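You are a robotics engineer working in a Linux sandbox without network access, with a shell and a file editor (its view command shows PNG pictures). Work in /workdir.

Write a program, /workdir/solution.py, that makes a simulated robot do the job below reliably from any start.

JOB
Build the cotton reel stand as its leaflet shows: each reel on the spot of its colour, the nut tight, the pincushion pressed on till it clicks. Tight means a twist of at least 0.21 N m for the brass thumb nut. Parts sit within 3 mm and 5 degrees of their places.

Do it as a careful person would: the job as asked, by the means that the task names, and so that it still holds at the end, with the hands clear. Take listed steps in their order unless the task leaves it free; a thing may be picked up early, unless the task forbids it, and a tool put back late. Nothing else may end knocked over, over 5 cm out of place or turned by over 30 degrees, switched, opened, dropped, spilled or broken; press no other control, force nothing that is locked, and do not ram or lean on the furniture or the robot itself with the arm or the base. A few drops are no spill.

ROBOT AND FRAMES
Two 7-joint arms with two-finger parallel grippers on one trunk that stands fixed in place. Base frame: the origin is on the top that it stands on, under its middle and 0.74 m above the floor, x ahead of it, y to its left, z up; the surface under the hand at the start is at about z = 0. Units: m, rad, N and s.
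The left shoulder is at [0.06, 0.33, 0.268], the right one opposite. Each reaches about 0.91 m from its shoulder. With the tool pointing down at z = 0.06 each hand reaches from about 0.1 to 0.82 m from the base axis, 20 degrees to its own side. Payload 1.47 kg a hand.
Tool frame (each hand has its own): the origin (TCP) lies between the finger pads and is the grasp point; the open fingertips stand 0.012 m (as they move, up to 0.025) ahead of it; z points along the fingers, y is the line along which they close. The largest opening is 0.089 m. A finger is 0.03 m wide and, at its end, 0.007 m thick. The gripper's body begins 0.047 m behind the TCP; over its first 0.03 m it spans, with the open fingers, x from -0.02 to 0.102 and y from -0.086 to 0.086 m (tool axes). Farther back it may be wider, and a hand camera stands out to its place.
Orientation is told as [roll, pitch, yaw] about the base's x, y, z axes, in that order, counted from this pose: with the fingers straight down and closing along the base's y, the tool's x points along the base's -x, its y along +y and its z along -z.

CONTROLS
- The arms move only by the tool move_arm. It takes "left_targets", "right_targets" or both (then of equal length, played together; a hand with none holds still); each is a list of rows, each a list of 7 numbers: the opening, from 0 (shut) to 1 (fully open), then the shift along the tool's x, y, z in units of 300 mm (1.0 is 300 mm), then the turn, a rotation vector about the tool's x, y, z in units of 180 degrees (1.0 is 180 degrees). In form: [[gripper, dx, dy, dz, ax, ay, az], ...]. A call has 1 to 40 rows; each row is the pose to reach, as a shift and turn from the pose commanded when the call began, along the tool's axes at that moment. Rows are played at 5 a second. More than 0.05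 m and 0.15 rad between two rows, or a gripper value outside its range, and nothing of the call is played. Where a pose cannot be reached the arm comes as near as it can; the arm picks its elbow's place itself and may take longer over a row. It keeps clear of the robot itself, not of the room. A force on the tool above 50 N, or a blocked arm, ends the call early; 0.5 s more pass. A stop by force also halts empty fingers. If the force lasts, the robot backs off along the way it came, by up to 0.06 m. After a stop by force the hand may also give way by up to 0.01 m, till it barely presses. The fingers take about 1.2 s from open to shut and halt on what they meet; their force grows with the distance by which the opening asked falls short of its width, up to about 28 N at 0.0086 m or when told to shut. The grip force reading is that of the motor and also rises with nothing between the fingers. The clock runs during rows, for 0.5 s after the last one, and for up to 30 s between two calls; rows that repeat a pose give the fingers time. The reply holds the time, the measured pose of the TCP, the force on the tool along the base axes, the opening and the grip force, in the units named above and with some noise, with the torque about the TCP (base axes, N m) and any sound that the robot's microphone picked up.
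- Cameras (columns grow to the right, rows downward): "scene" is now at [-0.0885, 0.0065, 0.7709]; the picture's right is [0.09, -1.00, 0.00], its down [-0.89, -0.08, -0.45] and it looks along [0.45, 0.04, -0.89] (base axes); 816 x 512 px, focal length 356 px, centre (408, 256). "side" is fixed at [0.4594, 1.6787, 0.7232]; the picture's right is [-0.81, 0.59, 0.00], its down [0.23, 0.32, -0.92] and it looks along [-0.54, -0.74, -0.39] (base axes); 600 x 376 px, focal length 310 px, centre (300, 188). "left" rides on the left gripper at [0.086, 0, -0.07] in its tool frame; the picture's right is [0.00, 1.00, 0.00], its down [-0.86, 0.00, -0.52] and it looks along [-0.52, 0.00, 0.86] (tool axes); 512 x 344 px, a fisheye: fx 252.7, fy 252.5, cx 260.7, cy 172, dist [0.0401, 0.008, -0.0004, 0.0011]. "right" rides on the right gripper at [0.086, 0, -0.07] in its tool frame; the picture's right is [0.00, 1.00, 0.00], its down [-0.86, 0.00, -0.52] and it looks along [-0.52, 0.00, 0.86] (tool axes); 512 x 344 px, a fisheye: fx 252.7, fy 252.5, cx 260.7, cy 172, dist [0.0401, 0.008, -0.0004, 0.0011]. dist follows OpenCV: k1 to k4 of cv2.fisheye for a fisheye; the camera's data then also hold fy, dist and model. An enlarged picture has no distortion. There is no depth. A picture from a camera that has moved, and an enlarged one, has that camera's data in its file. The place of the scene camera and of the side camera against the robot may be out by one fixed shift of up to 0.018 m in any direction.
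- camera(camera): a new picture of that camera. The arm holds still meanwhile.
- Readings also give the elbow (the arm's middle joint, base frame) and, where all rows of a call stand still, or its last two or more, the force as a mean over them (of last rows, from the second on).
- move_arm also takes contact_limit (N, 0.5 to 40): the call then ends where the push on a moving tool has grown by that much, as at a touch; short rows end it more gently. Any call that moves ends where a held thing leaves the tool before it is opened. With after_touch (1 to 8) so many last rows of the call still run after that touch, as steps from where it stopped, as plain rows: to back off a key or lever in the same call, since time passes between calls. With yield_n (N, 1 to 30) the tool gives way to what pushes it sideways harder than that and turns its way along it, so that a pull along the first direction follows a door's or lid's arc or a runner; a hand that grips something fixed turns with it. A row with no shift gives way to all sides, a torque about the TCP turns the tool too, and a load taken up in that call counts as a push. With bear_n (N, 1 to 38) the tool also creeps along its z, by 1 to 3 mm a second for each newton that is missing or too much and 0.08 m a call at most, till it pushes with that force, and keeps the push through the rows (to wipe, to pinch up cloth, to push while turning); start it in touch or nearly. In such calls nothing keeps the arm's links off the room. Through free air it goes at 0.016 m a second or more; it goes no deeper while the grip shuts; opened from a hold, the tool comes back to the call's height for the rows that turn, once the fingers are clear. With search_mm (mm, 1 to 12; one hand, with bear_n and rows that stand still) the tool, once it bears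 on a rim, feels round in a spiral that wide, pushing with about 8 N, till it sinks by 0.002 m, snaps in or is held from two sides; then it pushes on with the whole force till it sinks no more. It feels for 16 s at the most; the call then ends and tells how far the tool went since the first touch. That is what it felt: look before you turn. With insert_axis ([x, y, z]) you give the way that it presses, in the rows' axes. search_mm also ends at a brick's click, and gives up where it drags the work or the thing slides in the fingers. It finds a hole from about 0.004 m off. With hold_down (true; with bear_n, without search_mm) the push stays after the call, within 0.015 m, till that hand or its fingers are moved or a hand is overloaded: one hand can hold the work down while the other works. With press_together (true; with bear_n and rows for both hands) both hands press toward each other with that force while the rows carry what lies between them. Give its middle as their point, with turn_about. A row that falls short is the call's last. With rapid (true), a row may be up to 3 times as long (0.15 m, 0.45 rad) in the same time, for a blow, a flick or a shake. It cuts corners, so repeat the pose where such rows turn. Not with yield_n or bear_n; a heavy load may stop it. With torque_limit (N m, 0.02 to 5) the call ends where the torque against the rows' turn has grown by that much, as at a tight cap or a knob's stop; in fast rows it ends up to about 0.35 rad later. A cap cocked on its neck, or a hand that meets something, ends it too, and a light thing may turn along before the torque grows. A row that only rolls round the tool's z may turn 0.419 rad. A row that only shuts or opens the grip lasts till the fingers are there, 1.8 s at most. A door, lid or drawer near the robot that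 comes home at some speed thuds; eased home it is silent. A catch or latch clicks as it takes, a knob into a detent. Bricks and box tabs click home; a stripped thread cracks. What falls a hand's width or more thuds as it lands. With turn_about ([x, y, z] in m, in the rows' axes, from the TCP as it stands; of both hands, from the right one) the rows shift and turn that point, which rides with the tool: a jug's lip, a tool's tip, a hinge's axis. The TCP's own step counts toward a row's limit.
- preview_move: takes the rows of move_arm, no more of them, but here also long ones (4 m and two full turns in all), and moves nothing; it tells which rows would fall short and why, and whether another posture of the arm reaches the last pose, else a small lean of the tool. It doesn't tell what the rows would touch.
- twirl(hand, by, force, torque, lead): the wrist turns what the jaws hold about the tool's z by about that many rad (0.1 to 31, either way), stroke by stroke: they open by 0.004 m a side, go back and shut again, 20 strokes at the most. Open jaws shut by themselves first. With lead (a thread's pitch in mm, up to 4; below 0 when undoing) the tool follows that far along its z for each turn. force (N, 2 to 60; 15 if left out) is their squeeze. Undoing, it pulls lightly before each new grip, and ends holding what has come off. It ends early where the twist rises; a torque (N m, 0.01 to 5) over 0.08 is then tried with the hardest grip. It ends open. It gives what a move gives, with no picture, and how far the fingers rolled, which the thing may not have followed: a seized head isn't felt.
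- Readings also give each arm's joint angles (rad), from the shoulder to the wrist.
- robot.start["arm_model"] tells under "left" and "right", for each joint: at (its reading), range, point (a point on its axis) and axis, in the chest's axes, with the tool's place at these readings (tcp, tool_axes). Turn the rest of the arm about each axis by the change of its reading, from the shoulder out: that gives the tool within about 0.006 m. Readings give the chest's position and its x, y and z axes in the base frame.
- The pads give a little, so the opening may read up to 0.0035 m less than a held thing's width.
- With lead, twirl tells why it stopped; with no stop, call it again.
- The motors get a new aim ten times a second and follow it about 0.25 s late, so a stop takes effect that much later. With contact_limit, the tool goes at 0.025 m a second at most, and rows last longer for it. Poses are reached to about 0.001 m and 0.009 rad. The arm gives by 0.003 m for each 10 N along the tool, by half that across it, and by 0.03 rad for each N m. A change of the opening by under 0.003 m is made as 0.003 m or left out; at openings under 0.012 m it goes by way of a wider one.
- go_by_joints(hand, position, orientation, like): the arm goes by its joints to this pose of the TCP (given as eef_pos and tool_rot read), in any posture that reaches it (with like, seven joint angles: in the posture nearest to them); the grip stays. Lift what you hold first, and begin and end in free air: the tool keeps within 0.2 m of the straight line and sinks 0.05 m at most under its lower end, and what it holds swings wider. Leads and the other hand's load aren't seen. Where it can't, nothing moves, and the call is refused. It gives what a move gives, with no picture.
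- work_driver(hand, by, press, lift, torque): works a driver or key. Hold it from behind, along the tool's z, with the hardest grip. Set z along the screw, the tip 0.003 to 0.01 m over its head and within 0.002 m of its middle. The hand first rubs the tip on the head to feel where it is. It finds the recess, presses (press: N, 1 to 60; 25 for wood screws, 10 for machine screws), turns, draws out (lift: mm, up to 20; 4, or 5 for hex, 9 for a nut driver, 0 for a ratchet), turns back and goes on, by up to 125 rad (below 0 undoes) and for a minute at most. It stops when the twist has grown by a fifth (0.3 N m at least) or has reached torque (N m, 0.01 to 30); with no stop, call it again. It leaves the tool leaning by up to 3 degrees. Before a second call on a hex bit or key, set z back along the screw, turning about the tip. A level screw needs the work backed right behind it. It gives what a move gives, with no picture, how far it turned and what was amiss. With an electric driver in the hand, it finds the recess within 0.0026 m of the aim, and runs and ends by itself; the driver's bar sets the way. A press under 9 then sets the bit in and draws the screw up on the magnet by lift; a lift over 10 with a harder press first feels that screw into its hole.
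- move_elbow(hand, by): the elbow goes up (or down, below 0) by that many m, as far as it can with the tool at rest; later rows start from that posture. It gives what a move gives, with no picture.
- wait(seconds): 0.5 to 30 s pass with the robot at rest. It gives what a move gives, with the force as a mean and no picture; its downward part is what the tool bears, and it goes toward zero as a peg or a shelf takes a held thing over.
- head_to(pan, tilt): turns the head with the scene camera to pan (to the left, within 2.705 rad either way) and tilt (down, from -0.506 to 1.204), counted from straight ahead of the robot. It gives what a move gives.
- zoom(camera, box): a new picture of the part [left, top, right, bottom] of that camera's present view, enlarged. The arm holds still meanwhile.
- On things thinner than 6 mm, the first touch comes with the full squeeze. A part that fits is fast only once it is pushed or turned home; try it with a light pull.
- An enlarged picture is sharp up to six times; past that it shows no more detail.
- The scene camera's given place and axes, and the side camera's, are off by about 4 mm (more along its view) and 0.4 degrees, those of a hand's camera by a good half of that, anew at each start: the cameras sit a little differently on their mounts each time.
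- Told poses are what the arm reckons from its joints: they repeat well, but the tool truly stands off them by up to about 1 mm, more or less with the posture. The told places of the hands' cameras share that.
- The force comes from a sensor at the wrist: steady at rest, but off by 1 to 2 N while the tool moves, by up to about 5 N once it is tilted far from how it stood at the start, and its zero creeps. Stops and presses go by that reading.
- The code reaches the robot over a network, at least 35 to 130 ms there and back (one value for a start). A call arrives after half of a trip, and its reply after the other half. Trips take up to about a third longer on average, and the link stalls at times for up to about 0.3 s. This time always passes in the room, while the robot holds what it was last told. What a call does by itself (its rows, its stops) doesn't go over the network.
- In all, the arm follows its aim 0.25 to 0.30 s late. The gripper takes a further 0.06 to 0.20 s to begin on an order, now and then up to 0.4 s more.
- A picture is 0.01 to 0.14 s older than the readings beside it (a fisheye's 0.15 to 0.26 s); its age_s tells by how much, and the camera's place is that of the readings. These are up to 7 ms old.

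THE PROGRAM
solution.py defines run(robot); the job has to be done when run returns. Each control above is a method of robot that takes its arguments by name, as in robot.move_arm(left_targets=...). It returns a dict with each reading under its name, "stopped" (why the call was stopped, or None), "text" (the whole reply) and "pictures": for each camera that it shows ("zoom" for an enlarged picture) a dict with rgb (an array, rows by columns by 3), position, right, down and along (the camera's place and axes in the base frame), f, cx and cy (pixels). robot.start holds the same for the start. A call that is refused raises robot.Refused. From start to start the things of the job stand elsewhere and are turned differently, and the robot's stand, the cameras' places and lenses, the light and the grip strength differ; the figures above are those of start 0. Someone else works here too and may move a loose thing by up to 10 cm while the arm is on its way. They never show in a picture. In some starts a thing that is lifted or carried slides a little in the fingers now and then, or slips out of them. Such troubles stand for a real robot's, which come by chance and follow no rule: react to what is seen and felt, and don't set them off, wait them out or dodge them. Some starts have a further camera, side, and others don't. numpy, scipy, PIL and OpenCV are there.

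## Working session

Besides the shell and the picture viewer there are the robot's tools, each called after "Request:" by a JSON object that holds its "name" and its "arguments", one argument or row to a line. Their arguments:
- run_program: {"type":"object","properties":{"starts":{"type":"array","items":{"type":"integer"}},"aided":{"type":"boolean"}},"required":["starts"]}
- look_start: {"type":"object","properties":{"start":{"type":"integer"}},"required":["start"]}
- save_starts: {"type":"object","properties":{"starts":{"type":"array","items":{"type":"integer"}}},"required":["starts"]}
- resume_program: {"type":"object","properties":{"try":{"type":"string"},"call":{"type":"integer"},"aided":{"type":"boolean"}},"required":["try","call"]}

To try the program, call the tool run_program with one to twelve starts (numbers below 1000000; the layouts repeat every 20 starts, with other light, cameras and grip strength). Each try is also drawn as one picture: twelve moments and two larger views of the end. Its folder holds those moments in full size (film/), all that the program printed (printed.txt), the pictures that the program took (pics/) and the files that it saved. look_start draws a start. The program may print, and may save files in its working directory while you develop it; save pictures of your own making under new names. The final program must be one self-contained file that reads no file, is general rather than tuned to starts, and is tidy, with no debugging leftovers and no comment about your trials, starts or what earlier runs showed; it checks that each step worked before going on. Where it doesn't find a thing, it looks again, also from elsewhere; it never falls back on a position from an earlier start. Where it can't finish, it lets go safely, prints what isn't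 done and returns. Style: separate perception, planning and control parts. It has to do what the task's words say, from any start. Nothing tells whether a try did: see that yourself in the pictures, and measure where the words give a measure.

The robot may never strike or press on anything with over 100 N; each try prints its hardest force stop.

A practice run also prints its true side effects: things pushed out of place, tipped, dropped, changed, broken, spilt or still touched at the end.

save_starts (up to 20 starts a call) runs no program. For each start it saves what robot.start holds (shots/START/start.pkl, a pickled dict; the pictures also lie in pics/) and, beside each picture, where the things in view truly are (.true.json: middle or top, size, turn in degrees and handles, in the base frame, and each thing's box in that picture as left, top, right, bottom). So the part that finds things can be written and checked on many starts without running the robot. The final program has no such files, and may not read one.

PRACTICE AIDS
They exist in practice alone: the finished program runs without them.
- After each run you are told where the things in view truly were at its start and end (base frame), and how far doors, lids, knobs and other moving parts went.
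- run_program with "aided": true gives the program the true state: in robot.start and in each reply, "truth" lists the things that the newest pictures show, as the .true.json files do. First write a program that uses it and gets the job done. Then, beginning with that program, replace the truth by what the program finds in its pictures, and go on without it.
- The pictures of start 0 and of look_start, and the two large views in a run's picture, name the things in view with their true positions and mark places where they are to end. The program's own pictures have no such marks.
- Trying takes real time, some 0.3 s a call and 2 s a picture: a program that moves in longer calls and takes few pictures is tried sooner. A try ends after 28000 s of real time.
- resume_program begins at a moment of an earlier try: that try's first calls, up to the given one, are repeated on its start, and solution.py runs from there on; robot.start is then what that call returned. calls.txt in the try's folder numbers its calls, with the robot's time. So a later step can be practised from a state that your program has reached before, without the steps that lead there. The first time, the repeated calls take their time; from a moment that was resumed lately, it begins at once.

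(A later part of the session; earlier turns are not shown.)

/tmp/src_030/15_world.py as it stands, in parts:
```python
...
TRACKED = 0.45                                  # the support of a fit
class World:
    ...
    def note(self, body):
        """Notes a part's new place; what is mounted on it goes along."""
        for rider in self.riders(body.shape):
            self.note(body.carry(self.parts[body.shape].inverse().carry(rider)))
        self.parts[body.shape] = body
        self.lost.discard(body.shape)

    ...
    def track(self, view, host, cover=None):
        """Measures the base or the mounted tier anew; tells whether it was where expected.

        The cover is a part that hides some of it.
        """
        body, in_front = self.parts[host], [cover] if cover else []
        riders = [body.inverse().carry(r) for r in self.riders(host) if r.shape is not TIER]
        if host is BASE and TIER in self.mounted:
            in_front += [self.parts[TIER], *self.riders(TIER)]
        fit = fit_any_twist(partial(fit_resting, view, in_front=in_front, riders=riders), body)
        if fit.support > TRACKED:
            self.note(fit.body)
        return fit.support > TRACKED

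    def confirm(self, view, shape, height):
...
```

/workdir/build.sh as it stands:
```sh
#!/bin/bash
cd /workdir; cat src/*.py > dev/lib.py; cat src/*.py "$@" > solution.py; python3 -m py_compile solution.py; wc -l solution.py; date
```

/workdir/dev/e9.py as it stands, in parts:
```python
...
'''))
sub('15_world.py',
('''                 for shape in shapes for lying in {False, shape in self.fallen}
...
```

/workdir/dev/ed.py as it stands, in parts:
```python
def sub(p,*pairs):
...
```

View /tmp/m.png

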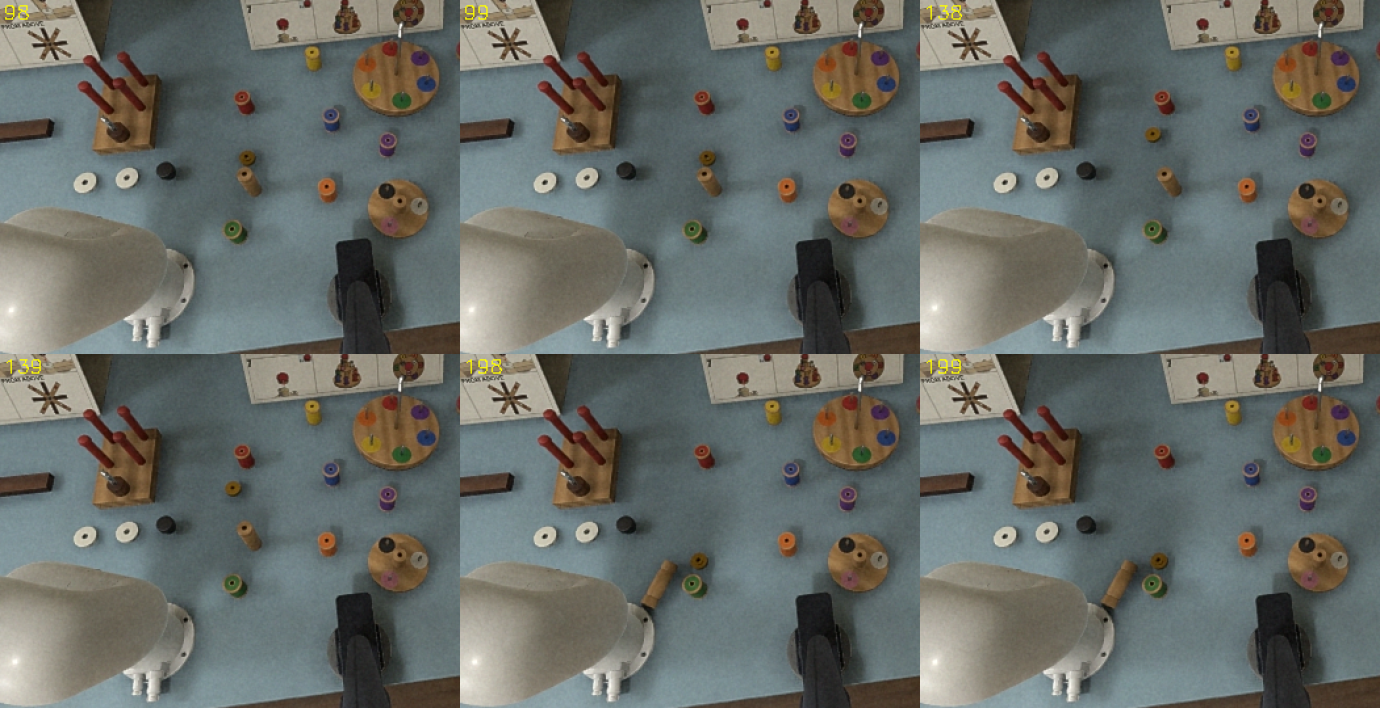

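```bash
cd /workdir/dev; python3 - <<'E'
from ed import sub
sub('15_world.py',('''        """Measures the base or the mounted tier anew; tells whether it was where expected.

''','''        """Measures the base or the mounted tier anew; false if the picture shows it has gone.

'''),('''            self.note(fit.body)
        return fit.support > TRACKED
''','''            self.note(fit.body)
        return fit.support > TRACKED or fit.edges is None
'''))
E
cd ..; ./build.sh dev/log.py; python3 dev/lint.py
```

```text
2462 solution.py
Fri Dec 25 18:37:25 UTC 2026
long 2390 196     _L['f'].write(f"[{_L['n']:3d} {_L['link'].readings['time_s']:6.1f}] " + ' '.join(str(round(float(x), 4)) if isinstance(x, (float, np.floating)) else str(x) for x in a) + '\n'); _L['f'].flush()
long 2409 121     extra = [l for l in t.split('\n') if not l.startswith(('left_', 'right_', 'time_s', 'chest', 'head ')) and l.strip()]
long 2410 133     if control in ('move_arm', 'twirl', 'go_by_joints') and (r['stopped'] or 'heard' in t or 'search_mm' in k or control == 'twirl'):
long 2412 232         _note('  *', control, {a: b for a, b in k.items() if 'targets' not in a and a not in ('like', 'position', 'orientation')}, r[side + '_eef_pos'], 'F', r[side + '_force'], 'open', r[side + '_opening'], ' | '.join(extra)[:420])
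long 2414 111         _L['pic'] = r['pictures'][k['camera'] if control == 'camera' else 'zoom']; _L['truth'] = r.get('truth')
long 2418 183     return dict(parts=[B(b) for b in w.parts.values()], mounted=[s.name for s in w.mounted], held=[B(a.held) for a in job.arms], walls=w.walls, leaflets=w.leaflets, clutter=w.clutter,
long 2422 198     _LOG.append(dict(n=_L['n'], tag=sys._getframe(2).f_code.co_name, side=arm.side, pic=pic, gains=arm.gains, mount=arm.mount_error, opening=arm.opening, truth=_L['truth'], state=_state(_L['job'])))
long 2426 109 _wrap(Job, 'find_lost', before=lambda j: j.world.lost and _note('== search', [s.name for s in j.world.lost]))
long 2429 147 _wrap(_G(), 'calibrate', lambda r, v, f: _note('calib', len(v), _mm(r[0]), 'base', r[1].origin, round(np.degrees(r[1].yaw), 1), 'miss', _mm(r[2])))
long 2430 156 _wrap(Job, 'grasp', before=lambda j, a, e, p: _note('grasp', a.side, 'tilt', round(-np.arcsin(p.axes[2, 0]), 2), 'yaw', round(np.degrees(p.yaw)), e.origin))
long 2437 261         _note('   ', who[:7], r.body.shape.name[:8], 'sup', round(r.support, 2), 'n', len(r.edges.local) if r.edges else 0, 'd', _mm(d @ view.tool.axes if who[0] in 'ml' else d), 'rot', np.round(np.degrees(rotation_vector(r.body.axes @ b0.axes.T)), 1).tolist())
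long 2439 115 _wrap(_G(), 'judge', lambda r, *a, **k: _note('    judge', round(r.score, 2)) if k.get('alone') is False else None)
long 2460 220         open('miss.txt', 'a').write(f"{_L['n']} {arm.side} {sys._getframe(1).f_code.co_name} {len(poses)} " + ' '.join(map(str, _mm(m.origin - poses[-1].origin) + _mm(rotation_vector(m.axes @ poses[-1].axes.T)))) + '\n')
long function resemblance 43
unused local _after_call link
unused local _after_look pts
unused local _after_look v
unused local __getattr__ s
unused local __setattr__ s
['truth', 'truth']
```

Request:
{"name": "run_program", "arguments": {
  "starts": [200,201,202,203,204,205]
}}

```text
start 200: the program ran to its end; ended at 978 s after 513 calls; force stops 0; side effects: none; picture: runs/036_start200/film.png
truly, at the start (base frame, m): reel stand base middle [0.328, 0.01, 0.09], turned -90.0 degrees; red cotton reel middle [0.538, 0.308, 0.023], turned 118.0 degrees; orange cotton reel middle [0.239, 0.161, 0.023], turned 82.0 degrees; yellow cotton reel middle [0.178, 0.149, 0.023], turned -92.0 degrees; green cotton reel middle [0.433, 0.262, 0.023], turned -12.0 degrees; blue cotton reel middle [0.399, 0.34, 0.023], turned 106.0 degrees; purple cotton reel middle [0.205, 0.218, 0.023], turned 113.0 degrees; small white cotton reel middle [0.252, -0.148, 0.016], turned 126.0 degrees; small black cotton reel middle [0.317, 0.144, 0.016], turned -45.0 degrees; small pink cotton reel middle [0.308, -0.111, 0.016], turned 3.0 degrees; turned column middle [0.513, 0.236, 0.04], turned 107.0 degrees; upper tier middle [0.135, -0.057, 0.022], turned -126.0 degrees; brass thumb nut middle [0.287, -0.266, 0.007], turned 40.0 degrees; pincushion middle [0.372, -0.303, 0.019], turned 131.0 degrees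; reel stand leaflet middle [0.531, -0.035, 0.133], turned -90.0 degrees
truly, at the end (base frame, m): reel stand base middle [0.328, 0.01, 0.09], turned -90.0 degrees; red cotton reel middle [0.329, -0.054, 0.049], turned -149.0 degrees; orange cotton reel middle [0.384, -0.022, 0.049], turned -82.0 degrees; yellow cotton reel middle [0.384, 0.042, 0.049], turned 97.0 degrees; green cotton reel middle [0.329, 0.074, 0.049], turned 16.0 degrees; blue cotton reel middle [0.273, 0.042, 0.049], turned 158.0 degrees; purple cotton reel middle [0.273, -0.022, 0.049], turned 65.0 degrees; small white cotton reel middle [0.347, -0.023, 0.13], turned 37.0 degrees; small black cotton reel middle [0.347, 0.043, 0.13], turned -75.0 degrees; small pink cotton reel middle [0.292, 0.01, 0.13], turned 113.0 degrees; turned column middle [0.328, 0.01, 0.066], turned 107.0 degrees; upper tier middle [0.328, 0.01, 0.128], turned -90.0 degrees; brass thumb nut middle [0.328, 0.01, 0.157], turned -4.0 degrees; pincushion middle [0.328, 0.01, 0.188], turned 132.0 degrees; red peg middle [0.351, 0.53, 0.065], turned 90.0 degrees; red peg middle [0.351, 0.59, 0.065], turned 90.0 degrees
The stand is built.

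start 201: the program ran to its end; ended at 966 s after 535 calls; force stops 0; side effects: none; picture: runs/036_start201/film.png
truly, at the start (base frame, m): reel stand base middle [0.357, -0.184, 0.09], turned -171.0 degrees; red cotton reel middle [0.364, 0.052, 0.023], turned -79.0 degrees; orange cotton reel middle [0.389, 0.157, 0.023], turned 91.0 degrees; yellow cotton reel middle [0.208, 0.103, 0.023], turned -25.0 degrees; green cotton reel middle [0.271, 0.115, 0.023], turned 62.0 degrees; blue cotton reel middle [0.367, 0.24, 0.023], turned -107.0 degrees; purple cotton reel middle [0.193, -0.155, 0.023], turned -129.0 degrees; small white cotton reel middle [0.182, -0.342, 0.016], turned -147.0 degrees; small black cotton reel middle [0.249, -0.316, 0.016], turned 103.0 degrees; small pink cotton reel middle [0.194, -0.226, 0.016], turned -156.0 degrees; turned column middle [0.446, -0.003, 0.04], turned 149.0 degrees; upper tier middle [0.25, -0.464, 0.022], turned 139.0 degrees; brass thumb nut middle [0.238, -0.031, 0.007], turned -116.0 degrees; pincushion middle [0.437, -0.403, 0.019], turned -136.0 degrees; reel stand leaflet middle [0.6, -0.119, 0.133], turned -92.0 degrees
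truly, at the end (base frame, m): reel stand base middle [0.358, -0.184, 0.09], turned -172.0 degrees; red cotton reel middle [0.295, -0.194, 0.049], turned -178.0 degrees; orange cotton reel middle [0.334, -0.244, 0.049], turned -153.0 degrees; yellow cotton reel middle [0.398, -0.235, 0.049], turned 82.0 degrees; green cotton reel middle [0.42, -0.176, 0.049], turned 32.0 degrees; blue cotton reel middle [0.381, -0.125, 0.049], turned 119.0 degrees; purple cotton reel middle [0.318, -0.135, 0.049], turned -147.0 degrees; small white cotton reel middle [0.329, -0.207, 0.13], turned -131.0 degrees; small black cotton reel middle [0.392, -0.199, 0.13], turned -131.0 degrees; small pink cotton reel middle [0.352, -0.149, 0.13], turned -154.0 degrees; turned column middle [0.358, -0.184, 0.066], turned 150.0 degrees; upper tier middle [0.357, -0.184, 0.128], turned -172.0 degrees; brass thumb nut middle [0.358, -0.184, 0.157], turned -140.0 degrees; pincushion middle [0.358, -0.184, 0.188], turned -138.0 degrees; red peg middle [0.401, 0.44, 0.065], turned 90.0 degrees
Trying again: the right arm was stopped: stopped in row 8 (right hand): the held thing left the tool; the commanded pose is now the measured one.
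Trying again: the right arm was stopped: stopped in row 8 (right hand): the held thing left the tool; the commanded pose is now the measured one.
The stand is built.

start 202: the program ran to its end; ended at 992 s after 493 calls; force stops 0; side effects: none; picture: runs/036_start202/film.png
truly, at the start (base frame, m): reel stand base middle [0.353, 0.038, 0.09], turned -91.0 degrees; red cotton reel middle [0.316, 0.269, 0.023], turned 69.0 degrees; orange cotton reel middle [0.543, 0.222, 0.023], turned -153.0 degrees; yellow cotton reel middle [0.153, 0.226, 0.023], turned -102.0 degrees; green cotton reel middle [0.116, 0.099, 0.023], turned 66.0 degrees; blue cotton reel middle [0.151, -0.066, 0.023], turned -100.0 degrees; purple cotton reel middle [0.231, 0.355, 0.023], turned -30.0 degrees; small white cotton reel middle [0.422, -0.283, 0.016], turned -51.0 degrees; small black cotton reel middle [0.225, 0.006, 0.016], turned 49.0 degrees; small pink cotton reel middle [0.089, -0.188, 0.016], turned 158.0 degrees; turned column middle [0.391, 0.24, 0.04], turned -165.0 degrees; upper tier middle [0.277, -0.148, 0.022], turned -53.0 degrees; brass thumb nut middle [0.468, -0.364, 0.007], turned -134.0 degrees; pincushion middle [0.42, -0.193, 0.019], turned -111.0 degrees; reel stand leaflet middle [0.58, -0.032, 0.133], turned -91.0 degrees
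truly, at the end (base frame, m): reel stand base middle [0.35, 0.04, 0.09], turned -92.0 degrees; red cotton reel middle [0.348, -0.025, 0.049], turned -143.0 degrees; orange cotton reel middle [0.405, 0.006, 0.049], turned 112.0 degrees; yellow cotton reel middle [0.407, 0.069, 0.049], turned 78.0 degrees; green cotton reel middle [0.352, 0.103, 0.049], turned 173.0 degrees; blue cotton reel middle [0.295, 0.072, 0.049], turned 168.0 degrees; purple cotton reel middle [0.293, 0.009, 0.049], turned 127.0 degrees; small white cotton reel middle [0.366, 0.006, 0.13], turned -84.0 degrees; small black cotton reel middle [0.37, 0.069, 0.13], turned 89.0 degrees; small pink cotton reel middle [0.312, 0.041, 0.13], turned -34.0 degrees; turned column middle [0.35, 0.039, 0.066], turned -158.0 degrees; upper tier middle [0.35, 0.039, 0.128], turned -93.0 degrees; brass thumb nut middle [0.35, 0.04, 0.157], turned -164.0 degrees; pincushion middle [0.35, 0.04, 0.188], turned -109.0 degrees; red peg middle [0.351, 0.53, 0.065], turned 90.0 degrees; red peg middle [0.351, 0.59, 0.065], turned 90.0 degrees
The stand is built.

start 203: the program ran to its end; ended at 969 s after 493 calls; force stops 0; side effects: none; picture: runs/036_start203/film.png
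truly, at the start (base frame, m): reel stand base middle [0.375, 0.004, 0.09], turned -89.0 degrees; red cotton reel middle [0.349, 0.241, 0.023], turned -77.0 degrees; orange cotton reel middle [0.345, 0.13, 0.023], turned 90.0 degrees; yellow cotton reel middle [0.132, 0.16, 0.023], turned -129.0 degrees; green cotton reel middle [0.469, 0.305, 0.023], turned -38.0 degrees; blue cotton reel middle [0.511, 0.226, 0.023], turned 155.0 degrees; purple cotton reel middle [0.244, 0.244, 0.023], turned 26.0 degrees; small white cotton reel middle [0.27, -0.332, 0.016], turned 33.0 degrees; small black cotton reel middle [0.498, 0.043, 0.016], turned 72.0 degrees; small pink cotton reel middle [0.199, -0.04, 0.016], turned -37.0 degrees; turned column middle [0.122, 0.233, 0.04], turned -131.0 degrees; upper tier middle [0.3, -0.173, 0.022], turned -101.0 degrees; brass thumb nut middle [0.24, -0.433, 0.007], turned -163.0 degrees; pincushion middle [0.438, -0.383, 0.019], turned -54.0 degrees; reel stand leaflet middle [0.63, -0.069, 0.133], turned -90.0 degrees; red peg middle [0.401, 0.48, 0.065], turned 90.0 degrees
truly, at the end (base frame, m): reel stand base middle [0.375, 0.004, 0.09], turned -89.0 degrees; red cotton reel middle [0.376, -0.061, 0.049], turned 76.0 degrees; orange cotton reel middle [0.431, -0.028, 0.049], turned -180.0 degrees; yellow cotton reel middle [0.429, 0.036, 0.049], turned 37.0 degrees; green cotton reel middle [0.374, 0.068, 0.049], turned -7.0 degrees; blue cotton reel middle [0.319, 0.034, 0.049], turned -130.0 degrees; purple cotton reel middle [0.32, -0.029, 0.049], turned 2.0 degrees; small white cotton reel middle [0.394, -0.028, 0.13], turned 34.0 degrees; small black cotton reel middle [0.392, 0.036, 0.13], turned -15.0 degrees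; small pink cotton reel middle [0.337, 0.002, 0.13], turned -100.0 degrees; turned column middle [0.376, 0.004, 0.066], turned -157.0 degrees; upper tier middle [0.375, 0.003, 0.128], turned -89.0 degrees; brass thumb nut middle [0.375, 0.004, 0.157], turned -154.0 degrees; pincushion middle [0.375, 0.004, 0.188], turned -56.0 degrees; red peg middle [0.401, 0.48, 0.065], turned 90.0 degrees; red peg middle [0.401, 0.54, 0.065], turned 90.0 degrees
Trying again: the right arm was stopped: stopped in row 5 (right hand): the held thing left the tool; the commanded pose is now the measured one.
The stand is built.

start 204: the program ran to its end; ended at 939 s after 493 calls; force stops 0; side effects: none; picture: runs/036_start204/film.png
truly, at the start (base frame, m): reel stand base middle [0.418, -0.125, 0.09], turned 1.0 degrees; red cotton reel middle [0.389, 0.181, 0.023], turned -31.0 degrees; orange cotton reel middle [0.186, 0.035, 0.023], turned 110.0 degrees; yellow cotton reel middle [0.479, 0.04, 0.023], turned 45.0 degrees; green cotton reel middle [0.131, 0.197, 0.023], turned -54.0 degrees; blue cotton reel middle [0.328, 0.015, 0.023], turned -23.0 degrees; purple cotton reel middle [0.262, -0.084, 0.023], turned 34.0 degrees; small white cotton reel middle [0.203, -0.451, 0.016], turned -127.0 degrees; small black cotton reel middle [0.291, -0.301, 0.016], turned -56.0 degrees; small pink cotton reel middle [0.356, -0.308, 0.016], turned -124.0 degrees; turned column middle [0.212, 0.168, 0.04], turned -25.0 degrees; upper tier middle [0.145, -0.087, 0.022], turned -124.0 degrees; brass thumb nut middle [0.228, -0.541, 0.007], turned 167.0 degrees; pincushion middle [0.466, -0.285, 0.019], turned 17.0 degrees; reel stand leaflet middle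 [0.633, -0.038, 0.133], turned -89.0 degrees
truly, at the end (base frame, m): reel stand base middle [0.418, -0.125, 0.09], turned 1.0 degrees; red cotton reel middle [0.481, -0.123, 0.049], turned 31.0 degrees; orange cotton reel middle [0.448, -0.068, 0.049], turned -68.0 degrees; yellow cotton reel middle [0.384, -0.07, 0.049], turned 105.0 degrees; green cotton reel middle [0.353, -0.125, 0.049], turned 7.0 degrees; blue cotton reel middle [0.386, -0.18, 0.049], turned 67.0 degrees; purple cotton reel middle [0.45, -0.179, 0.049], turned 93.0 degrees; small white cotton reel middle [0.449, -0.106, 0.13], turned 154.0 degrees; small black cotton reel middle [0.386, -0.107, 0.13], turned 127.0 degrees; small pink cotton reel middle [0.418, -0.163, 0.13], turned -68.0 degrees; turned column middle [0.418, -0.124, 0.066], turned -32.0 degrees; upper tier middle [0.418, -0.125, 0.128], turned 0.0 degrees; brass thumb nut middle [0.418, -0.125, 0.157], turned 142.0 degrees; pincushion middle [0.418, -0.125, 0.188], turned 17.0 degrees; red peg middle [0.401, 0.44, 0.065], turned 90.0 degrees
Trying again: the right arm was stopped: stopped in row 9 (right hand): the held thing left the tool; the commanded pose is now the measured one.
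The stand is built.

start 205: the program ran to its end; ended at 1068 s after 571 calls; force stops 0; side effects: none; picture: runs/036_start205/film.png
truly, at the start (base frame, m): reel stand base middle [0.276, 0.058, 0.09], turned 74.0 degrees; red cotton reel middle [0.164, 0.265, 0.023], turned -7.0 degrees; orange cotton reel middle [0.465, 0.032, 0.023], turned -122.0 degrees; yellow cotton reel middle [0.401, 0.216, 0.023], turned -78.0 degrees; green cotton reel middle [0.461, 0.122, 0.023], turned -76.0 degrees; blue cotton reel middle [0.412, 0.364, 0.023], turned -122.0 degrees; purple cotton reel middle [0.458, 0.197, 0.023], turned -30.0 degrees; small white cotton reel middle [0.261, -0.144, 0.016], turned -107.0 degrees; small black cotton reel middle [0.117, 0.042, 0.016], turned 80.0 degrees; small pink cotton reel middle [0.179, -0.214, 0.016], turned 102.0 degrees; turned column middle [0.234, 0.358, 0.04], turned 28.0 degrees; upper tier middle [0.466, -0.214, 0.022], turned -169.0 degrees; brass thumb nut middle [0.456, -0.1, 0.007], turned -174.0 degrees; pincushion middle [0.324, -0.284, 0.019], turned -137.0 degrees; reel stand leaflet middle [0.628, 0.091, 0.133], turned -88.0 degrees; red peg middle [0.401, 0.58, 0.065], turned 90.0 degrees
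truly, at the end (base frame, m): reel stand base middle [0.276, 0.058, 0.09], turned 74.0 degrees; red cotton reel middle [0.295, 0.12, 0.049], turned 98.0 degrees; orange cotton reel middle [0.233, 0.104, 0.049], turned 156.0 degrees; yellow cotton reel middle [0.215, 0.043, 0.049], turned 15.0 degrees; green cotton reel middle [0.259, -0.003, 0.049], turned 148.0 degrees; blue cotton reel middle [0.321, 0.011, 0.049], turned -43.0 degrees; purple cotton reel middle [0.339, 0.074, 0.049], turned -128.0 degrees; small white cotton reel middle [0.267, 0.094, 0.13], turned -106.0 degrees; small black cotton reel middle [0.25, 0.033, 0.13], turned 70.0 degrees; small pink cotton reel middle [0.311, 0.048, 0.13], turned -153.0 degrees; turned column middle [0.276, 0.058, 0.066], turned 23.0 degrees; upper tier middle [0.276, 0.058, 0.128], turned 74.0 degrees; brass thumb nut middle [0.276, 0.058, 0.157], turned 146.0 degrees; pincushion middle [0.276, 0.058, 0.188], turned -137.0 degrees; red peg middle [0.401, 0.58, 0.065], turned 90.0 degrees
Trying again: the orange reel is not between the fingers.
Trying again: things round the orange reel have moved.
Trying again: the right arm was stopped: stopped in row 5 (right hand): the held thing left the tool; the commanded pose is now the measured one.
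The stand is built.
```

```bash
cd /workdir; cp -r src /tmp/src_036; ls; ls runs | tail -20; grep "MISHAP\|first touch" runs/036_*/trace.txt | cut -c1-220 | head -60
```

```text
__pycache__
build.sh
dev
pics
runs
shots
solution.py
src
start0
030_start77
030_start78
030_start79
031_start74
032_start74
033_start74
034_start63
034_start71
034_start74
034_start76
034_start77
035_start17
035_start4
035_start9
036_start200
036_start201
036_start202
036_start203
036_start204
036_start205
runs/036_start200/trace.txt:[ 85  168.6]   * move_arm {'bear_n': 8, 'search_mm': 3, 'insert_axis': [-0.2916299662400009, 0.002188838049686162, 0.9565287093333102]} [0.3278, 0.0102, 0.1482] F [-0.2, 0.2, -0.2] open 0.0241
runs/036_start200/trace.txt:[299  502.2]   * move_arm {'bear_n': 8, 'search_mm': 3, 'insert_axis': [0.0009836710333626618, -0.0002973253411693257, 0.9999994719943303]} [0.3288, 0.0089, 0.1537] F [-0.5, -0.7, 0.4] open 0.
runs/036_start200/trace.txt:[432  688.1]   * move_arm {'bear_n': 8, 'search_mm': 3, 'insert_axis': [0.01055775971471233, 7.82742463778892e-05, 0.9999442622381253]} [0.3287, 0.0111, 0.1836] F [0.7, -0.4, 0.6] open 0.0276 
runs/036_start200/trace.txt:[483  939.0]   * move_arm {'bear_n': 8, 'search_mm': 3, 'insert_axis': [0.0004406506879451181, -0.0005847160044966567, 0.9999997319670467]} [0.3304, 0.0093, 0.1978] F [-2.0, -0.7, 0.9] open 0.
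runs/036_start201/trace.txt:[169  278.3] !! MISHAP the right arm was stopped: stopped in row 8 (right hand): the held thing left the tool; the commanded pose is now the measured one
runs/036_start201/trace.txt:[294  459.0] !! MISHAP the right arm was stopped: stopped in row 8 (right hand): the held thing left the tool; the commanded pose is now the measured one
runs/036_start201/trace.txt:[335  546.6]   * move_arm {'bear_n': 8, 'search_mm': 3, 'insert_axis': [0.0002585278578435176, -0.0034271976908334953, 0.9999940937222251]} [0.3581, -0.1859, 0.1544] F [3.8, -1.2, 5.7] open 0.
runs/036_start202/trace.txt:[147  265.7]   * move_arm {'bear_n': 8, 'search_mm': 3, 'insert_axis': [0.2947100235265057, 0.006007949213998282, 0.9555678450948675]} [0.4058, 0.0057, 0.0628] F [-3.0, 0.8, 8.7] open 0.0297 l
runs/036_start202/trace.txt:[265  482.0]   * move_arm {'bear_n': 8, 'search_mm': 3, 'insert_axis': [-0.565500823074456, 0.00028265321966317714, 0.8247476821484679]} [0.294, 0.0103, 0.0652] F [0.0, 0.3, 0.2] open 0.0297 l
runs/036_start203/trace.txt:[ 90  173.5]   * move_arm {'bear_n': 8, 'search_mm': 3, 'insert_axis': [-0.572014830682854, 0.0007496162232819992, 0.8202429344739175]} [0.3748, 0.0035, 0.1503] F [0.0, -0.4, -0.6] open 0.024 
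runs/036_start203/trace.txt:[283  478.6] !! MISHAP the right arm was stopped: stopped in row 5 (right hand): the held thing left the tool; the commanded pose is now the measured one
runs/036_start203/trace.txt:[472  936.5]   * move_arm {'bear_n': 8, 'search_mm': 3, 'insert_axis': [0.047788175213881, -0.005946248987860696, 0.9988397931764144]} [0.3737, 0.0038, 0.1987] F [2.6, 3.0, 1.0] open 0.0475 ri
runs/036_start204/trace.txt:[292  487.1]   * move_arm {'bear_n': 8, 'search_mm': 3, 'insert_axis': [-0.0021714812262704154, -0.007200676512773661, 0.9999717170635589]} [0.4183, -0.1245, 0.1551] F [0.4, 0.3, 0.2] open 0.0
runs/036_start204/trace.txt:[365  584.8] !! MISHAP the right arm was stopped: stopped in row 9 (right hand): the held thing left the tool; the commanded pose is now the measured one
runs/036_start205/trace.txt:[153  257.4] !! MISHAP the orange reel is not between the fingers
runs/036_start205/trace.txt:[164  274.7] !! MISHAP things round the orange reel have moved
runs/036_start205/trace.txt:[340  529.8]   * move_arm {'bear_n': 8, 'search_mm': 3, 'insert_axis': [-0.0010375274577872184, 0.002836923342975499, 0.999995437690953]} [0.2764, 0.06, 0.1536] F [0.4, -0.6, 0.5] open 0.0236 
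runs/036_start205/trace.txt:[363  560.0] !! MISHAP the right arm was stopped: stopped in row 5 (right hand): the held thing left the tool; the commanded pose is now the measured one
```

```bash
cd /workdir; ./build.sh; python3 dev/lint.py; wc -l solution.py; sed -n 1,420p solution.py
```

```text
2382 solution.py
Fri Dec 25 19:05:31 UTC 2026
unused def run 2374
long function resemblance 43
[]
2382 solution.py
"""Builds the cotton reel stand in the order of its leaflet.

The column goes on the rod, the six large reels on their spots, then the upper tier, the three
small reels, the thumb nut and the pincushion. The file has five parts: the kit's description,
perception, planning, control, and the job that ties them together. Units are m, rad and N.
"""
import copy
import itertools
import re
from dataclasses import dataclass, replace
from functools import lru_cache, partial
from typing import NamedTuple

import cv2
import numpy as np
from scipy.optimize import least_squares
from scipy.spatial.distance import cdist
from scipy.spatial.transform import Rotation

# ======================================================================================
# The kit and the hand
# ======================================================================================

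UP = np.array([0.0, 0.0, 1.0])


def turn(vector):
    """The rotation matrix of a rotation vector."""
    return cv2.Rodrigues(np.asarray(vector, float))[0]


def rotation_vector(matrix):
    return Rotation.from_matrix(matrix).as_rotvec()


def wrap(angle):
    return (angle + np.pi) % (2 * np.pi) - np.pi


def heading(angle):
    """The level unit vector at this angle from the base's x."""
    return np.array([np.cos(angle), np.sin(angle), 0.0])


RING = np.array([heading(a) for a in np.arange(48) * np.pi / 24])
FLATS = 0.001                                   # a part on its side lies this much lower


def ball(centre, radius):
    """Six points that span a ball."""
    return centre + radius * np.vstack([np.eye(3), -np.eye(3)])


class Solid(NamedTuple):
    """A cone frustum, or a flat disc, parallel to the axis of its part."""
    material: str
    r0: float
    z0: float
    r1: float
    z1: float
    x: float = 0.0
    y: float = 0.0

    def placed(self, frame):
        """The solid of an upright part that stands at this frame."""
        x, y, rise = frame.point([self.x, self.y, 0.0])
        return self._replace(z0=self.z0 + rise, z1=self.z1 + rise, x=x, y=y)


@dataclass(frozen=True, eq=False)
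class Shape:
    """A part, with its origin in the middle of its foot and z along its bore."""
    name: str
    solids: tuple
    radius: float
    height: float
    grip_width: float = 0.0
    grip_height: float = 0.0                    # where the finger pads take it
    reversible: bool = True                     # both ends are alike
    pins: tuple = ()                            # (colour, x, y, z) of each spot with its pin
    leans: tuple = (np.pi / 2,)                 # how it may come to rest after a fall


@dataclass(frozen=True)
class Frame:
    """A place with its axes, which are the columns of a matrix."""
    origin: np.ndarray
    axes: np.ndarray

    def point(self, local):
        return self.origin + np.asarray(local) @ self.axes.T

    def carry(self, inner):
        """A frame or body that is given in this frame, as it lies outside of it."""
        return replace(inner, origin=self.point(inner.origin), axes=self.axes @ inner.axes)

    def inverse(self):
        return Frame(-self.origin @ self.axes, self.axes.T)

    def shifted(self, shift):
        return replace(self, origin=self.origin + shift)

    def at_height(self, z):
        return self.shifted(UP * (z - self.origin[2]))

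    def turned(self, rotation, pivot):
        return replace(self, origin=pivot + rotation @ (self.origin - pivot),
                       axes=rotation @ self.axes)

    def towards(self, other, share):
        """The frame at this share of the straight way to another."""
        return Frame(self.origin + share * (other.origin - self.origin),
                     self.axes @ turn(share * rotation_vector(self.axes.T @ other.axes)))

    def gap_to(self, other):
        """The distance and the angle between two frames."""
        return (np.linalg.norm(other.origin - self.origin),
                np.linalg.norm(rotation_vector(self.axes.T @ other.axes)))

    def is_near(self, other, distance=0.008, angle=0.12):
        return bool(np.all(np.less(self.gap_to(other), (distance, angle))))

    @property
    def yaw(self):
        return np.arctan2(-self.axes[0, 1], self.axes[1, 1])


@dataclass(frozen=True)
class Body(Frame):
    """A part at a place."""
    shape: Shape

    @property
    def middle(self):
        return self.point(UP * self.shape.height / 2)

    @property
    def upright(self):
        return self.axes[2, 2] > 0.95

    @property
    def bottom(self):
        """The z of its lowest point."""
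        rise, spread = self.axes[2, 2], np.hypot(*self.axes[:2, 2])
        return self.origin[2] + min(0.0, *(z * rise - (r - FLATS) * spread
                                           for s in self.shape.solids
                                           for r, z in ((s.r0, s.z0), (s.r1, s.z1))))

    def resting_on(self, level):
        return self.shifted(UP * (level - self.bottom))

    def facing(self, eye):
        """The same body; of two like ends, the one towards the eye is its top."""
        if self.shape.reversible and (eye - self.middle) @ self.axes[:, 2] < 0:
            return self.turned(turn(self.axes[:, 0] * np.pi), self.middle)
        return self

    def rim_points(self):
        """Points round its foot, its middle and its top."""
        return self.point(np.vstack([RING[::3] * self.shape.radius + UP * z
                                     for z in np.linspace(0, self.shape.height, 3)]))

    def posts(self):
        """Upright cylinders (x, y, radius, top) that hold it."""
        shape = self.shape
        if not self.upright:
            top = self.rim_points()[:, 2].max()
            return [(*self.point(UP * z)[:2], shape.radius, top)
                    for z in np.linspace(0, shape.height, 5)]
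        solids = [s for s in shape.solids if s.z1 > s.z0] if shape.pins else [
            Solid("", shape.radius, 0.0, shape.radius, shape.height)]
        return [(*self.point([s.x, s.y, 0.0])[:2], max(s.r0, s.r1), self.origin[2] + s.z1)
                for s in solids]

    def pin(self, colour):
        """The foot of the pin on the spot of this colour."""
        return next(self.point([x, y, z]) for name, x, y, z in self.shape.pins if name == colour)


def post_distances(posts, points, radii=0.0):
    """For each post, how near the nearest of the spheres is."""
    beside = np.hypot(points[:, :1] - posts[:, 0], points[:, 1:2] - posts[:, 1]) - posts[:, 2]
    above = points[:, 2:] - posts[:, 3]
    outside = np.where((beside > 0) & (above > 0), np.hypot(beside, above),
                       np.maximum(beside, above))
    return (outside - np.reshape(radii, (-1, 1))).min(0)


def _disc(material, radius, z, x=0.0, y=0.0):
    return Solid(material, radius, z, radius, z, x, y)


def _turned(material, *profile):
    return tuple(Solid(material, *a, *b) for a, b in zip(profile, profile[1:]))


def _reel(name, colour, radius, height, label):
    flange, thread = 0.0033, radius - 0.0014
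    solids = (_turned("wood", (radius, 0.0008), (radius, flange))
              + _turned(colour, (thread, flange), (thread, height - flange))
              + _turned("wood", (radius, height - flange), (radius, height - 0.0008))
              + (_disc(colour, label, height), _disc("wood", 0.0049, height),
                 _disc("bore", 0.0036, height)))
    return Shape(name, solids, radius, height, 2 * radius, 0.55 * height)


def _spots(colours, first, ring, radius, z, tip):
    """Coloured spots in a ring, each with a pin: their solids and their places."""
    angles = first + 2 * np.pi * np.arange(len(colours)) / len(colours)
    pins = tuple((c, ring * np.cos(a), ring * np.sin(a), z) for c, a in zip(colours, angles))
    solids = tuple(_disc(c, radius, z, x, y) for c, x, y, _ in pins)
    return solids + tuple(Solid("steel", 0.003, z, 0.003, tip, x, y) for _, x, y, _ in pins), pins


LARGE_COLOURS = ("red", "orange", "yellow", "green", "blue", "purple")
SMALL_COLOURS = ("white", "black", "pink")
BASE_TOP, BASE_PIN_TIP, ROD_TIP = 0.026, 0.060, 0.179
TIER_TOP, TIER_PIN_TIP = 0.008, 0.030
THREAD_PITCH_MM, THREAD_START = 1.25, 0.1575   # the nut slides freely down to its thread
CUSHION_SOCKET = 0.010

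_base_spots, _base_pins = _spots(LARGE_COLOURS, 0.0, 0.064, 0.0192, BASE_TOP, BASE_PIN_TIP)
_tier_spots, _tier_pins = _spots(SMALL_COLOURS, np.pi / 6, 0.0372, 0.0155, TIER_TOP, TIER_PIN_TIP)

BASE = Shape("base", _turned("wood", (0.088, 0.003), (0.088, 0.021), (0.084, BASE_TOP))
             + _base_spots + _turned("steel", (0.004, BASE_TOP), (0.004, ROD_TIP)),
             0.088, BASE_TOP, reversible=False, pins=_base_pins, leans=())
COLUMN = Shape("column", _turned("wood", (0.013, 0.001), (0.013, 0.079))
               + (_disc("bore", 0.0043, 0.08),), 0.013, 0.08, 0.026, 0.071)
TIER = Shape("upper tier", _turned("wood", (0.054, 0.0008), (0.054, 0.0072)) + _tier_spots
             + _turned("wood", (0.0115, TIER_TOP), (0.0115, 0.044))
             + (_disc("bore", 0.0043, 0.044),), 0.054, 0.044, 0.023, 0.037, False, _tier_pins, ())
NUT = Shape("thumb nut", _turned("brass", (0.009, 0.0), (0.009, 0.004))
            + _turned("brass", (0.0146, 0.004), (0.0146, 0.014))
            + (_disc("thread", 0.0043, 0.0), _disc("thread", 0.0043, 0.014)),
            0.015, 0.014, 0.030, 0.014, False, leans=(np.pi / 2, np.pi))
CUSHION = Shape("pincushion", _turned("wood", (0.0204, 0.0), (0.0204, 0.0117))
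                + _turned("velvet", (0.0208, 0.0117), (0.0238, 0.0184), (0.0226, 0.0288),
                          (0.0122, 0.0372)), 0.024, 0.038, 0.048, 0.016, False, leans=(1.85, np.pi))
LARGE_REELS = {c: _reel(f"{c} reel", c, 0.016, 0.045, 0.0129) for c in LARGE_COLOURS}
SMALL_REELS = {c: _reel(f"small {c} reel", c, 0.013, 0.032, 0.010) for c in SMALL_COLOURS}
LOOSE_PARTS = (COLUMN, *LARGE_REELS.values(), TIER, *SMALL_REELS.values(), NUT, CUSHION)
ON_THE_ROD = {COLUMN: BASE_TOP, TIER: BASE_TOP + COLUMN.height,
              NUT: BASE_TOP + COLUMN.height + TIER.height, CUSHION: ROD_TIP - CUSHION_SOCKET}
SPOT_COLOUR = {shape: colour for colour, shape in (LARGE_REELS | SMALL_REELS).items()}
HOST = {shape: BASE if step <= LOOSE_PARTS.index(TIER) else TIER
        for step, shape in enumerate(LOOSE_PARTS)}


def seat_on(host, shape):
    """A part at its place on the base or the tier."""
    if shape in ON_THE_ROD:
        return Body(host.at_height(ON_THE_ROD[shape]).origin, host.axes, shape)
    return Body(host.pin(SPOT_COLOUR[shape]), host.axes, shape)


LEAFLET_WIDTH, LEAFLET_HEIGHT, LEAFLET_LEAN = 0.425, 0.265, 0.155


def leaflet_distances(foot, points):
    """How far points are from a leaflet and the room behind it, by the middle of its foot."""
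    x, y, z = np.moveaxis(points - foot, -1, 0)
    before = (z * LEAFLET_LEAN - x * LEAFLET_HEIGHT) / np.hypot(LEAFLET_LEAN, LEAFLET_HEIGHT)
    return np.max([before, abs(y) - LEAFLET_WIDTH / 2, z - LEAFLET_HEIGHT], axis=0)


TOOL_DOWN = np.diag([-1.0, 1.0, -1.0])
FULL_OPENING = 0.0888
FINGER_TIP = 0.0235                             # ahead of the TCP
PAD = np.array([0.0, 0.0, 0.012])               # the point of the pads that is put on a part
HAND_CAMERA = Frame(np.array([0.0857, 0.0, -0.070]),
                    turn([0.0, -0.5437, 0.0]) @ turn(UP * np.pi / 2))


def finger_boxes(opening):
    """Fingers and their links as (low corner, high corner) in the tool's frame."""
    half = opening / 2
    one = (((-0.015, half, 0.005), (0.015, half + 0.007, FINGER_TIP)),
           ((-0.008, half, 0.005), (0.008, half + 0.015, 0.015)),
           ((-0.016, half, -0.016), (0.016, half + 0.015, 0.005)),
           ((-0.015, half - 0.002, -0.047), (0.015, half + 0.022, -0.016)),
           ((-0.007, half + 0.015, -0.075), (0.007, min(half + 0.051, 0.087), -0.032)))
    other = tuple(((x0, -y1, z0), (x1, -y0, z1)) for (x0, y0, z0), (x1, y1, z1) in one)
    return one + other


HAND_BOXES = (((-0.025, -0.052, -0.085), (0.025, 0.052, -0.047)),       # housing
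              ((-0.032, -0.050, -0.120), (0.032, 0.050, -0.085)),
              ((-0.038, -0.046, -0.150), (0.038, 0.046, -0.120)),
              ((-0.057, -0.017, -0.126), (-0.030, 0.017, -0.080)),      # block on its back
              ((0.035, -0.006, -0.130), (0.080, 0.006, -0.090)),        # camera stalk
              ((0.074, -0.018, -0.102), (0.110, 0.018, -0.064)))        # camera


# ======================================================================================
# Perception
# ======================================================================================

# Each paint's usual colour; only its chromaticity is used.
PAINTS = {
    "wood": (197, 151, 104), "red": (187, 62, 56), "orange": (218, 112, 51),
    "yellow": (204, 166, 49), "green": (70, 128, 71), "blue": (66, 95, 159),
    "purple": (114, 70, 135), "pink": (210, 132, 140), "white": (204, 194, 175),
    "brass": (130, 93, 23), "velvet": (169, 61, 62),
}
TABLE_PAINT = np.array([118.0, 133.0, 137.0])
SUNLIGHT = np.array([1.07, 1.0, 0.88])          # how a patch of sun tints a colour
SHEEN = np.array([0.62, 1.0, 1.0])              # velvet looks greyer at its outline
DARK_MATERIALS = ("black", "bore")
MATERIALS = ("unknown", "hidden", "steel", "thread", *DARK_MATERIALS, *PAINTS)
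UNKNOWN, HIDDEN, STEEL, THREAD = range(4)
MOUNT_SPREADS = np.array([0.0015, 0.0015, 0.0025, 0.003, 0.003, 0.003])


def chromaticity(rgb):
    """Two colour coordinates that do not change with brightness."""
    rgb = np.asarray(rgb, np.float32) + 2
    opponents = np.float32([[0.707, 0.408], [-0.707, 0.408], [0.0, -0.816]])
    return rgb @ opponents / rgb.sum(-1, keepdims=True)


def paint_likeness(chroma, material):
    """From 0 to 1, how near chromaticities are to that of a paint, in shade or in sun."""
    light = SHEEN if material == "velvet" else SUNLIGHT
    paint, tinted = chromaticity([PAINTS[material], light * PAINTS[material]])
    strength = np.linalg.norm(paint)
    x, y = paint / strength
    scale = np.float32([[x, -y], [y, x]]) / np.float32([0.03 + 0.1 * strength,
                                                        0.02 + 0.02 * strength])
    offset, tint = (chroma - paint) @ scale, (tinted - paint) @ scale
    offset -= np.clip(offset @ tint / (tint @ tint), 0, 1)[..., None] * tint
    return 1 / (1 + ((offset ** 2).sum(-1) / 3) ** 2)


def white_balance(rgb):
    """Gains that take out the tint of the lamps and the camera, told by the shaded table."""
    pixels = cv2.blur(np.float32(rgb), (5, 5))[::4, ::4].reshape(-1, 3)
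    gains = np.log(TABLE_PAINT / (pixels[pixels[:, 1] > 45] + 1))
    gains -= gains[:, 1:2]
    gains = gains[np.linalg.norm(gains, axis=1) < 0.36]
    coolest_first = gains[np.argsort(gains[:, 2] - gains[:, 0])]
    return np.float32(np.exp(np.median(coolest_first[:len(gains) // 5], axis=0)))


@dataclass(frozen=True)
class Camera:
    """A pinhole camera; its axes are the picture's right, its down and the line of sight."""
    position: np.ndarray
    axes: np.ndarray
    focal: float
    centre: np.ndarray
    size: tuple

    def project(self, points):
        local = (points - self.position) @ self.axes
        return local[..., :2] / np.maximum(local[..., 2:], 0.005) * self.focal + self.centre

    def on_level(self, pixel, height):
        """Where a pixel's ray meets the level plane at this height, or None."""
        ray = self.axes @ np.append((np.asarray(pixel) - self.centre) / self.focal, 1.0)
        if ray[2] > -0.2:
            return None
        return self.position + ray * (height - self.position[2]) / ray[2]

    def inside(self, pixels, border=0.0):
        return np.all((pixels >= border) & (pixels <= np.subtract(self.size, 1 + border)), axis=-1)

    def pixel_size(self, point):
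        return max((point - self.position) @ self.axes[:, 2], 0.005) / self.focal

    def corrected(self, error):
        """The camera after a shift and a turn, both given in its own axes."""
        return replace(self, position=self.position + self.axes @ error[:3],
                       axes=self.axes @ turn(error[3:]))

    def window(self, corner, size):
        return replace(self, centre=self.centre - corner, size=tuple(int(s) for s in size))

    def shrunk(self, factor):
        return replace(self, focal=self.focal / factor, centre=(self.centre + 0.5) / factor - 0.5,
                       size=(self.size[0] // factor, self.size[1] // factor))


class View:
    """A picture with its camera. A hand's view also knows where its own fingers are."""

    def __init__(self, picture, gains, mount_error=np.zeros(6), opening=None):
        self.rgb = cv2.GaussianBlur(np.float32(picture["rgb"]) * gains, (0, 0), 0.7)
        axes = np.column_stack([picture["right"], picture["down"], picture["along"]])
        self.told = Camera(np.array(picture["position"], float), turn(rotation_vector(axes)),
                           picture["f"], np.array([picture["cx"], picture["cy"]]) - 0.5,
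                           self.rgb.shape[1::-1])
        self.camera = self.told.corrected(mount_error)
        self.opening = opening
        self.tool = Frame(self.told.position, self.told.axes).carry(HAND_CAMERA.inverse())
        self.log = np.log(self.rgb + 12)
        self.chroma = chromaticity(self.rgb)
        self._likeness = {}

    def likeness(self, material, factor=1):
        """For each pixel, from 0 to 1, how much it looks like the material."""
        if (material, factor) not in self._likeness:
            if factor == 1:
                result = self._compare(material)
            else:
                width, height = self.camera.shrunk(factor).size
                result = cv2.resize(self.likeness(material)[:height * factor, :width * factor],
                                    (width, height), interpolation=cv2.INTER_AREA)
            self._likeness[material, factor] = result.astype(np.float32)
        return self._likeness[material, factor]

    def _compare(self, material):
        if material in DARK_MATERIALS:
            return np.clip((0.72 - self._relative_brightness()) / 0.25, 0, 1)
        table = paint_likeness(chromaticity(TABLE_PAINT), material)
        result = np.clip((paint_likeness(self.chroma, material) - table) / (1 - table), 0, 1)
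        if material == "white":
            result *= np.clip((self._relative_brightness() - 0.35) / 0.25, 0, 1)
        return result
```

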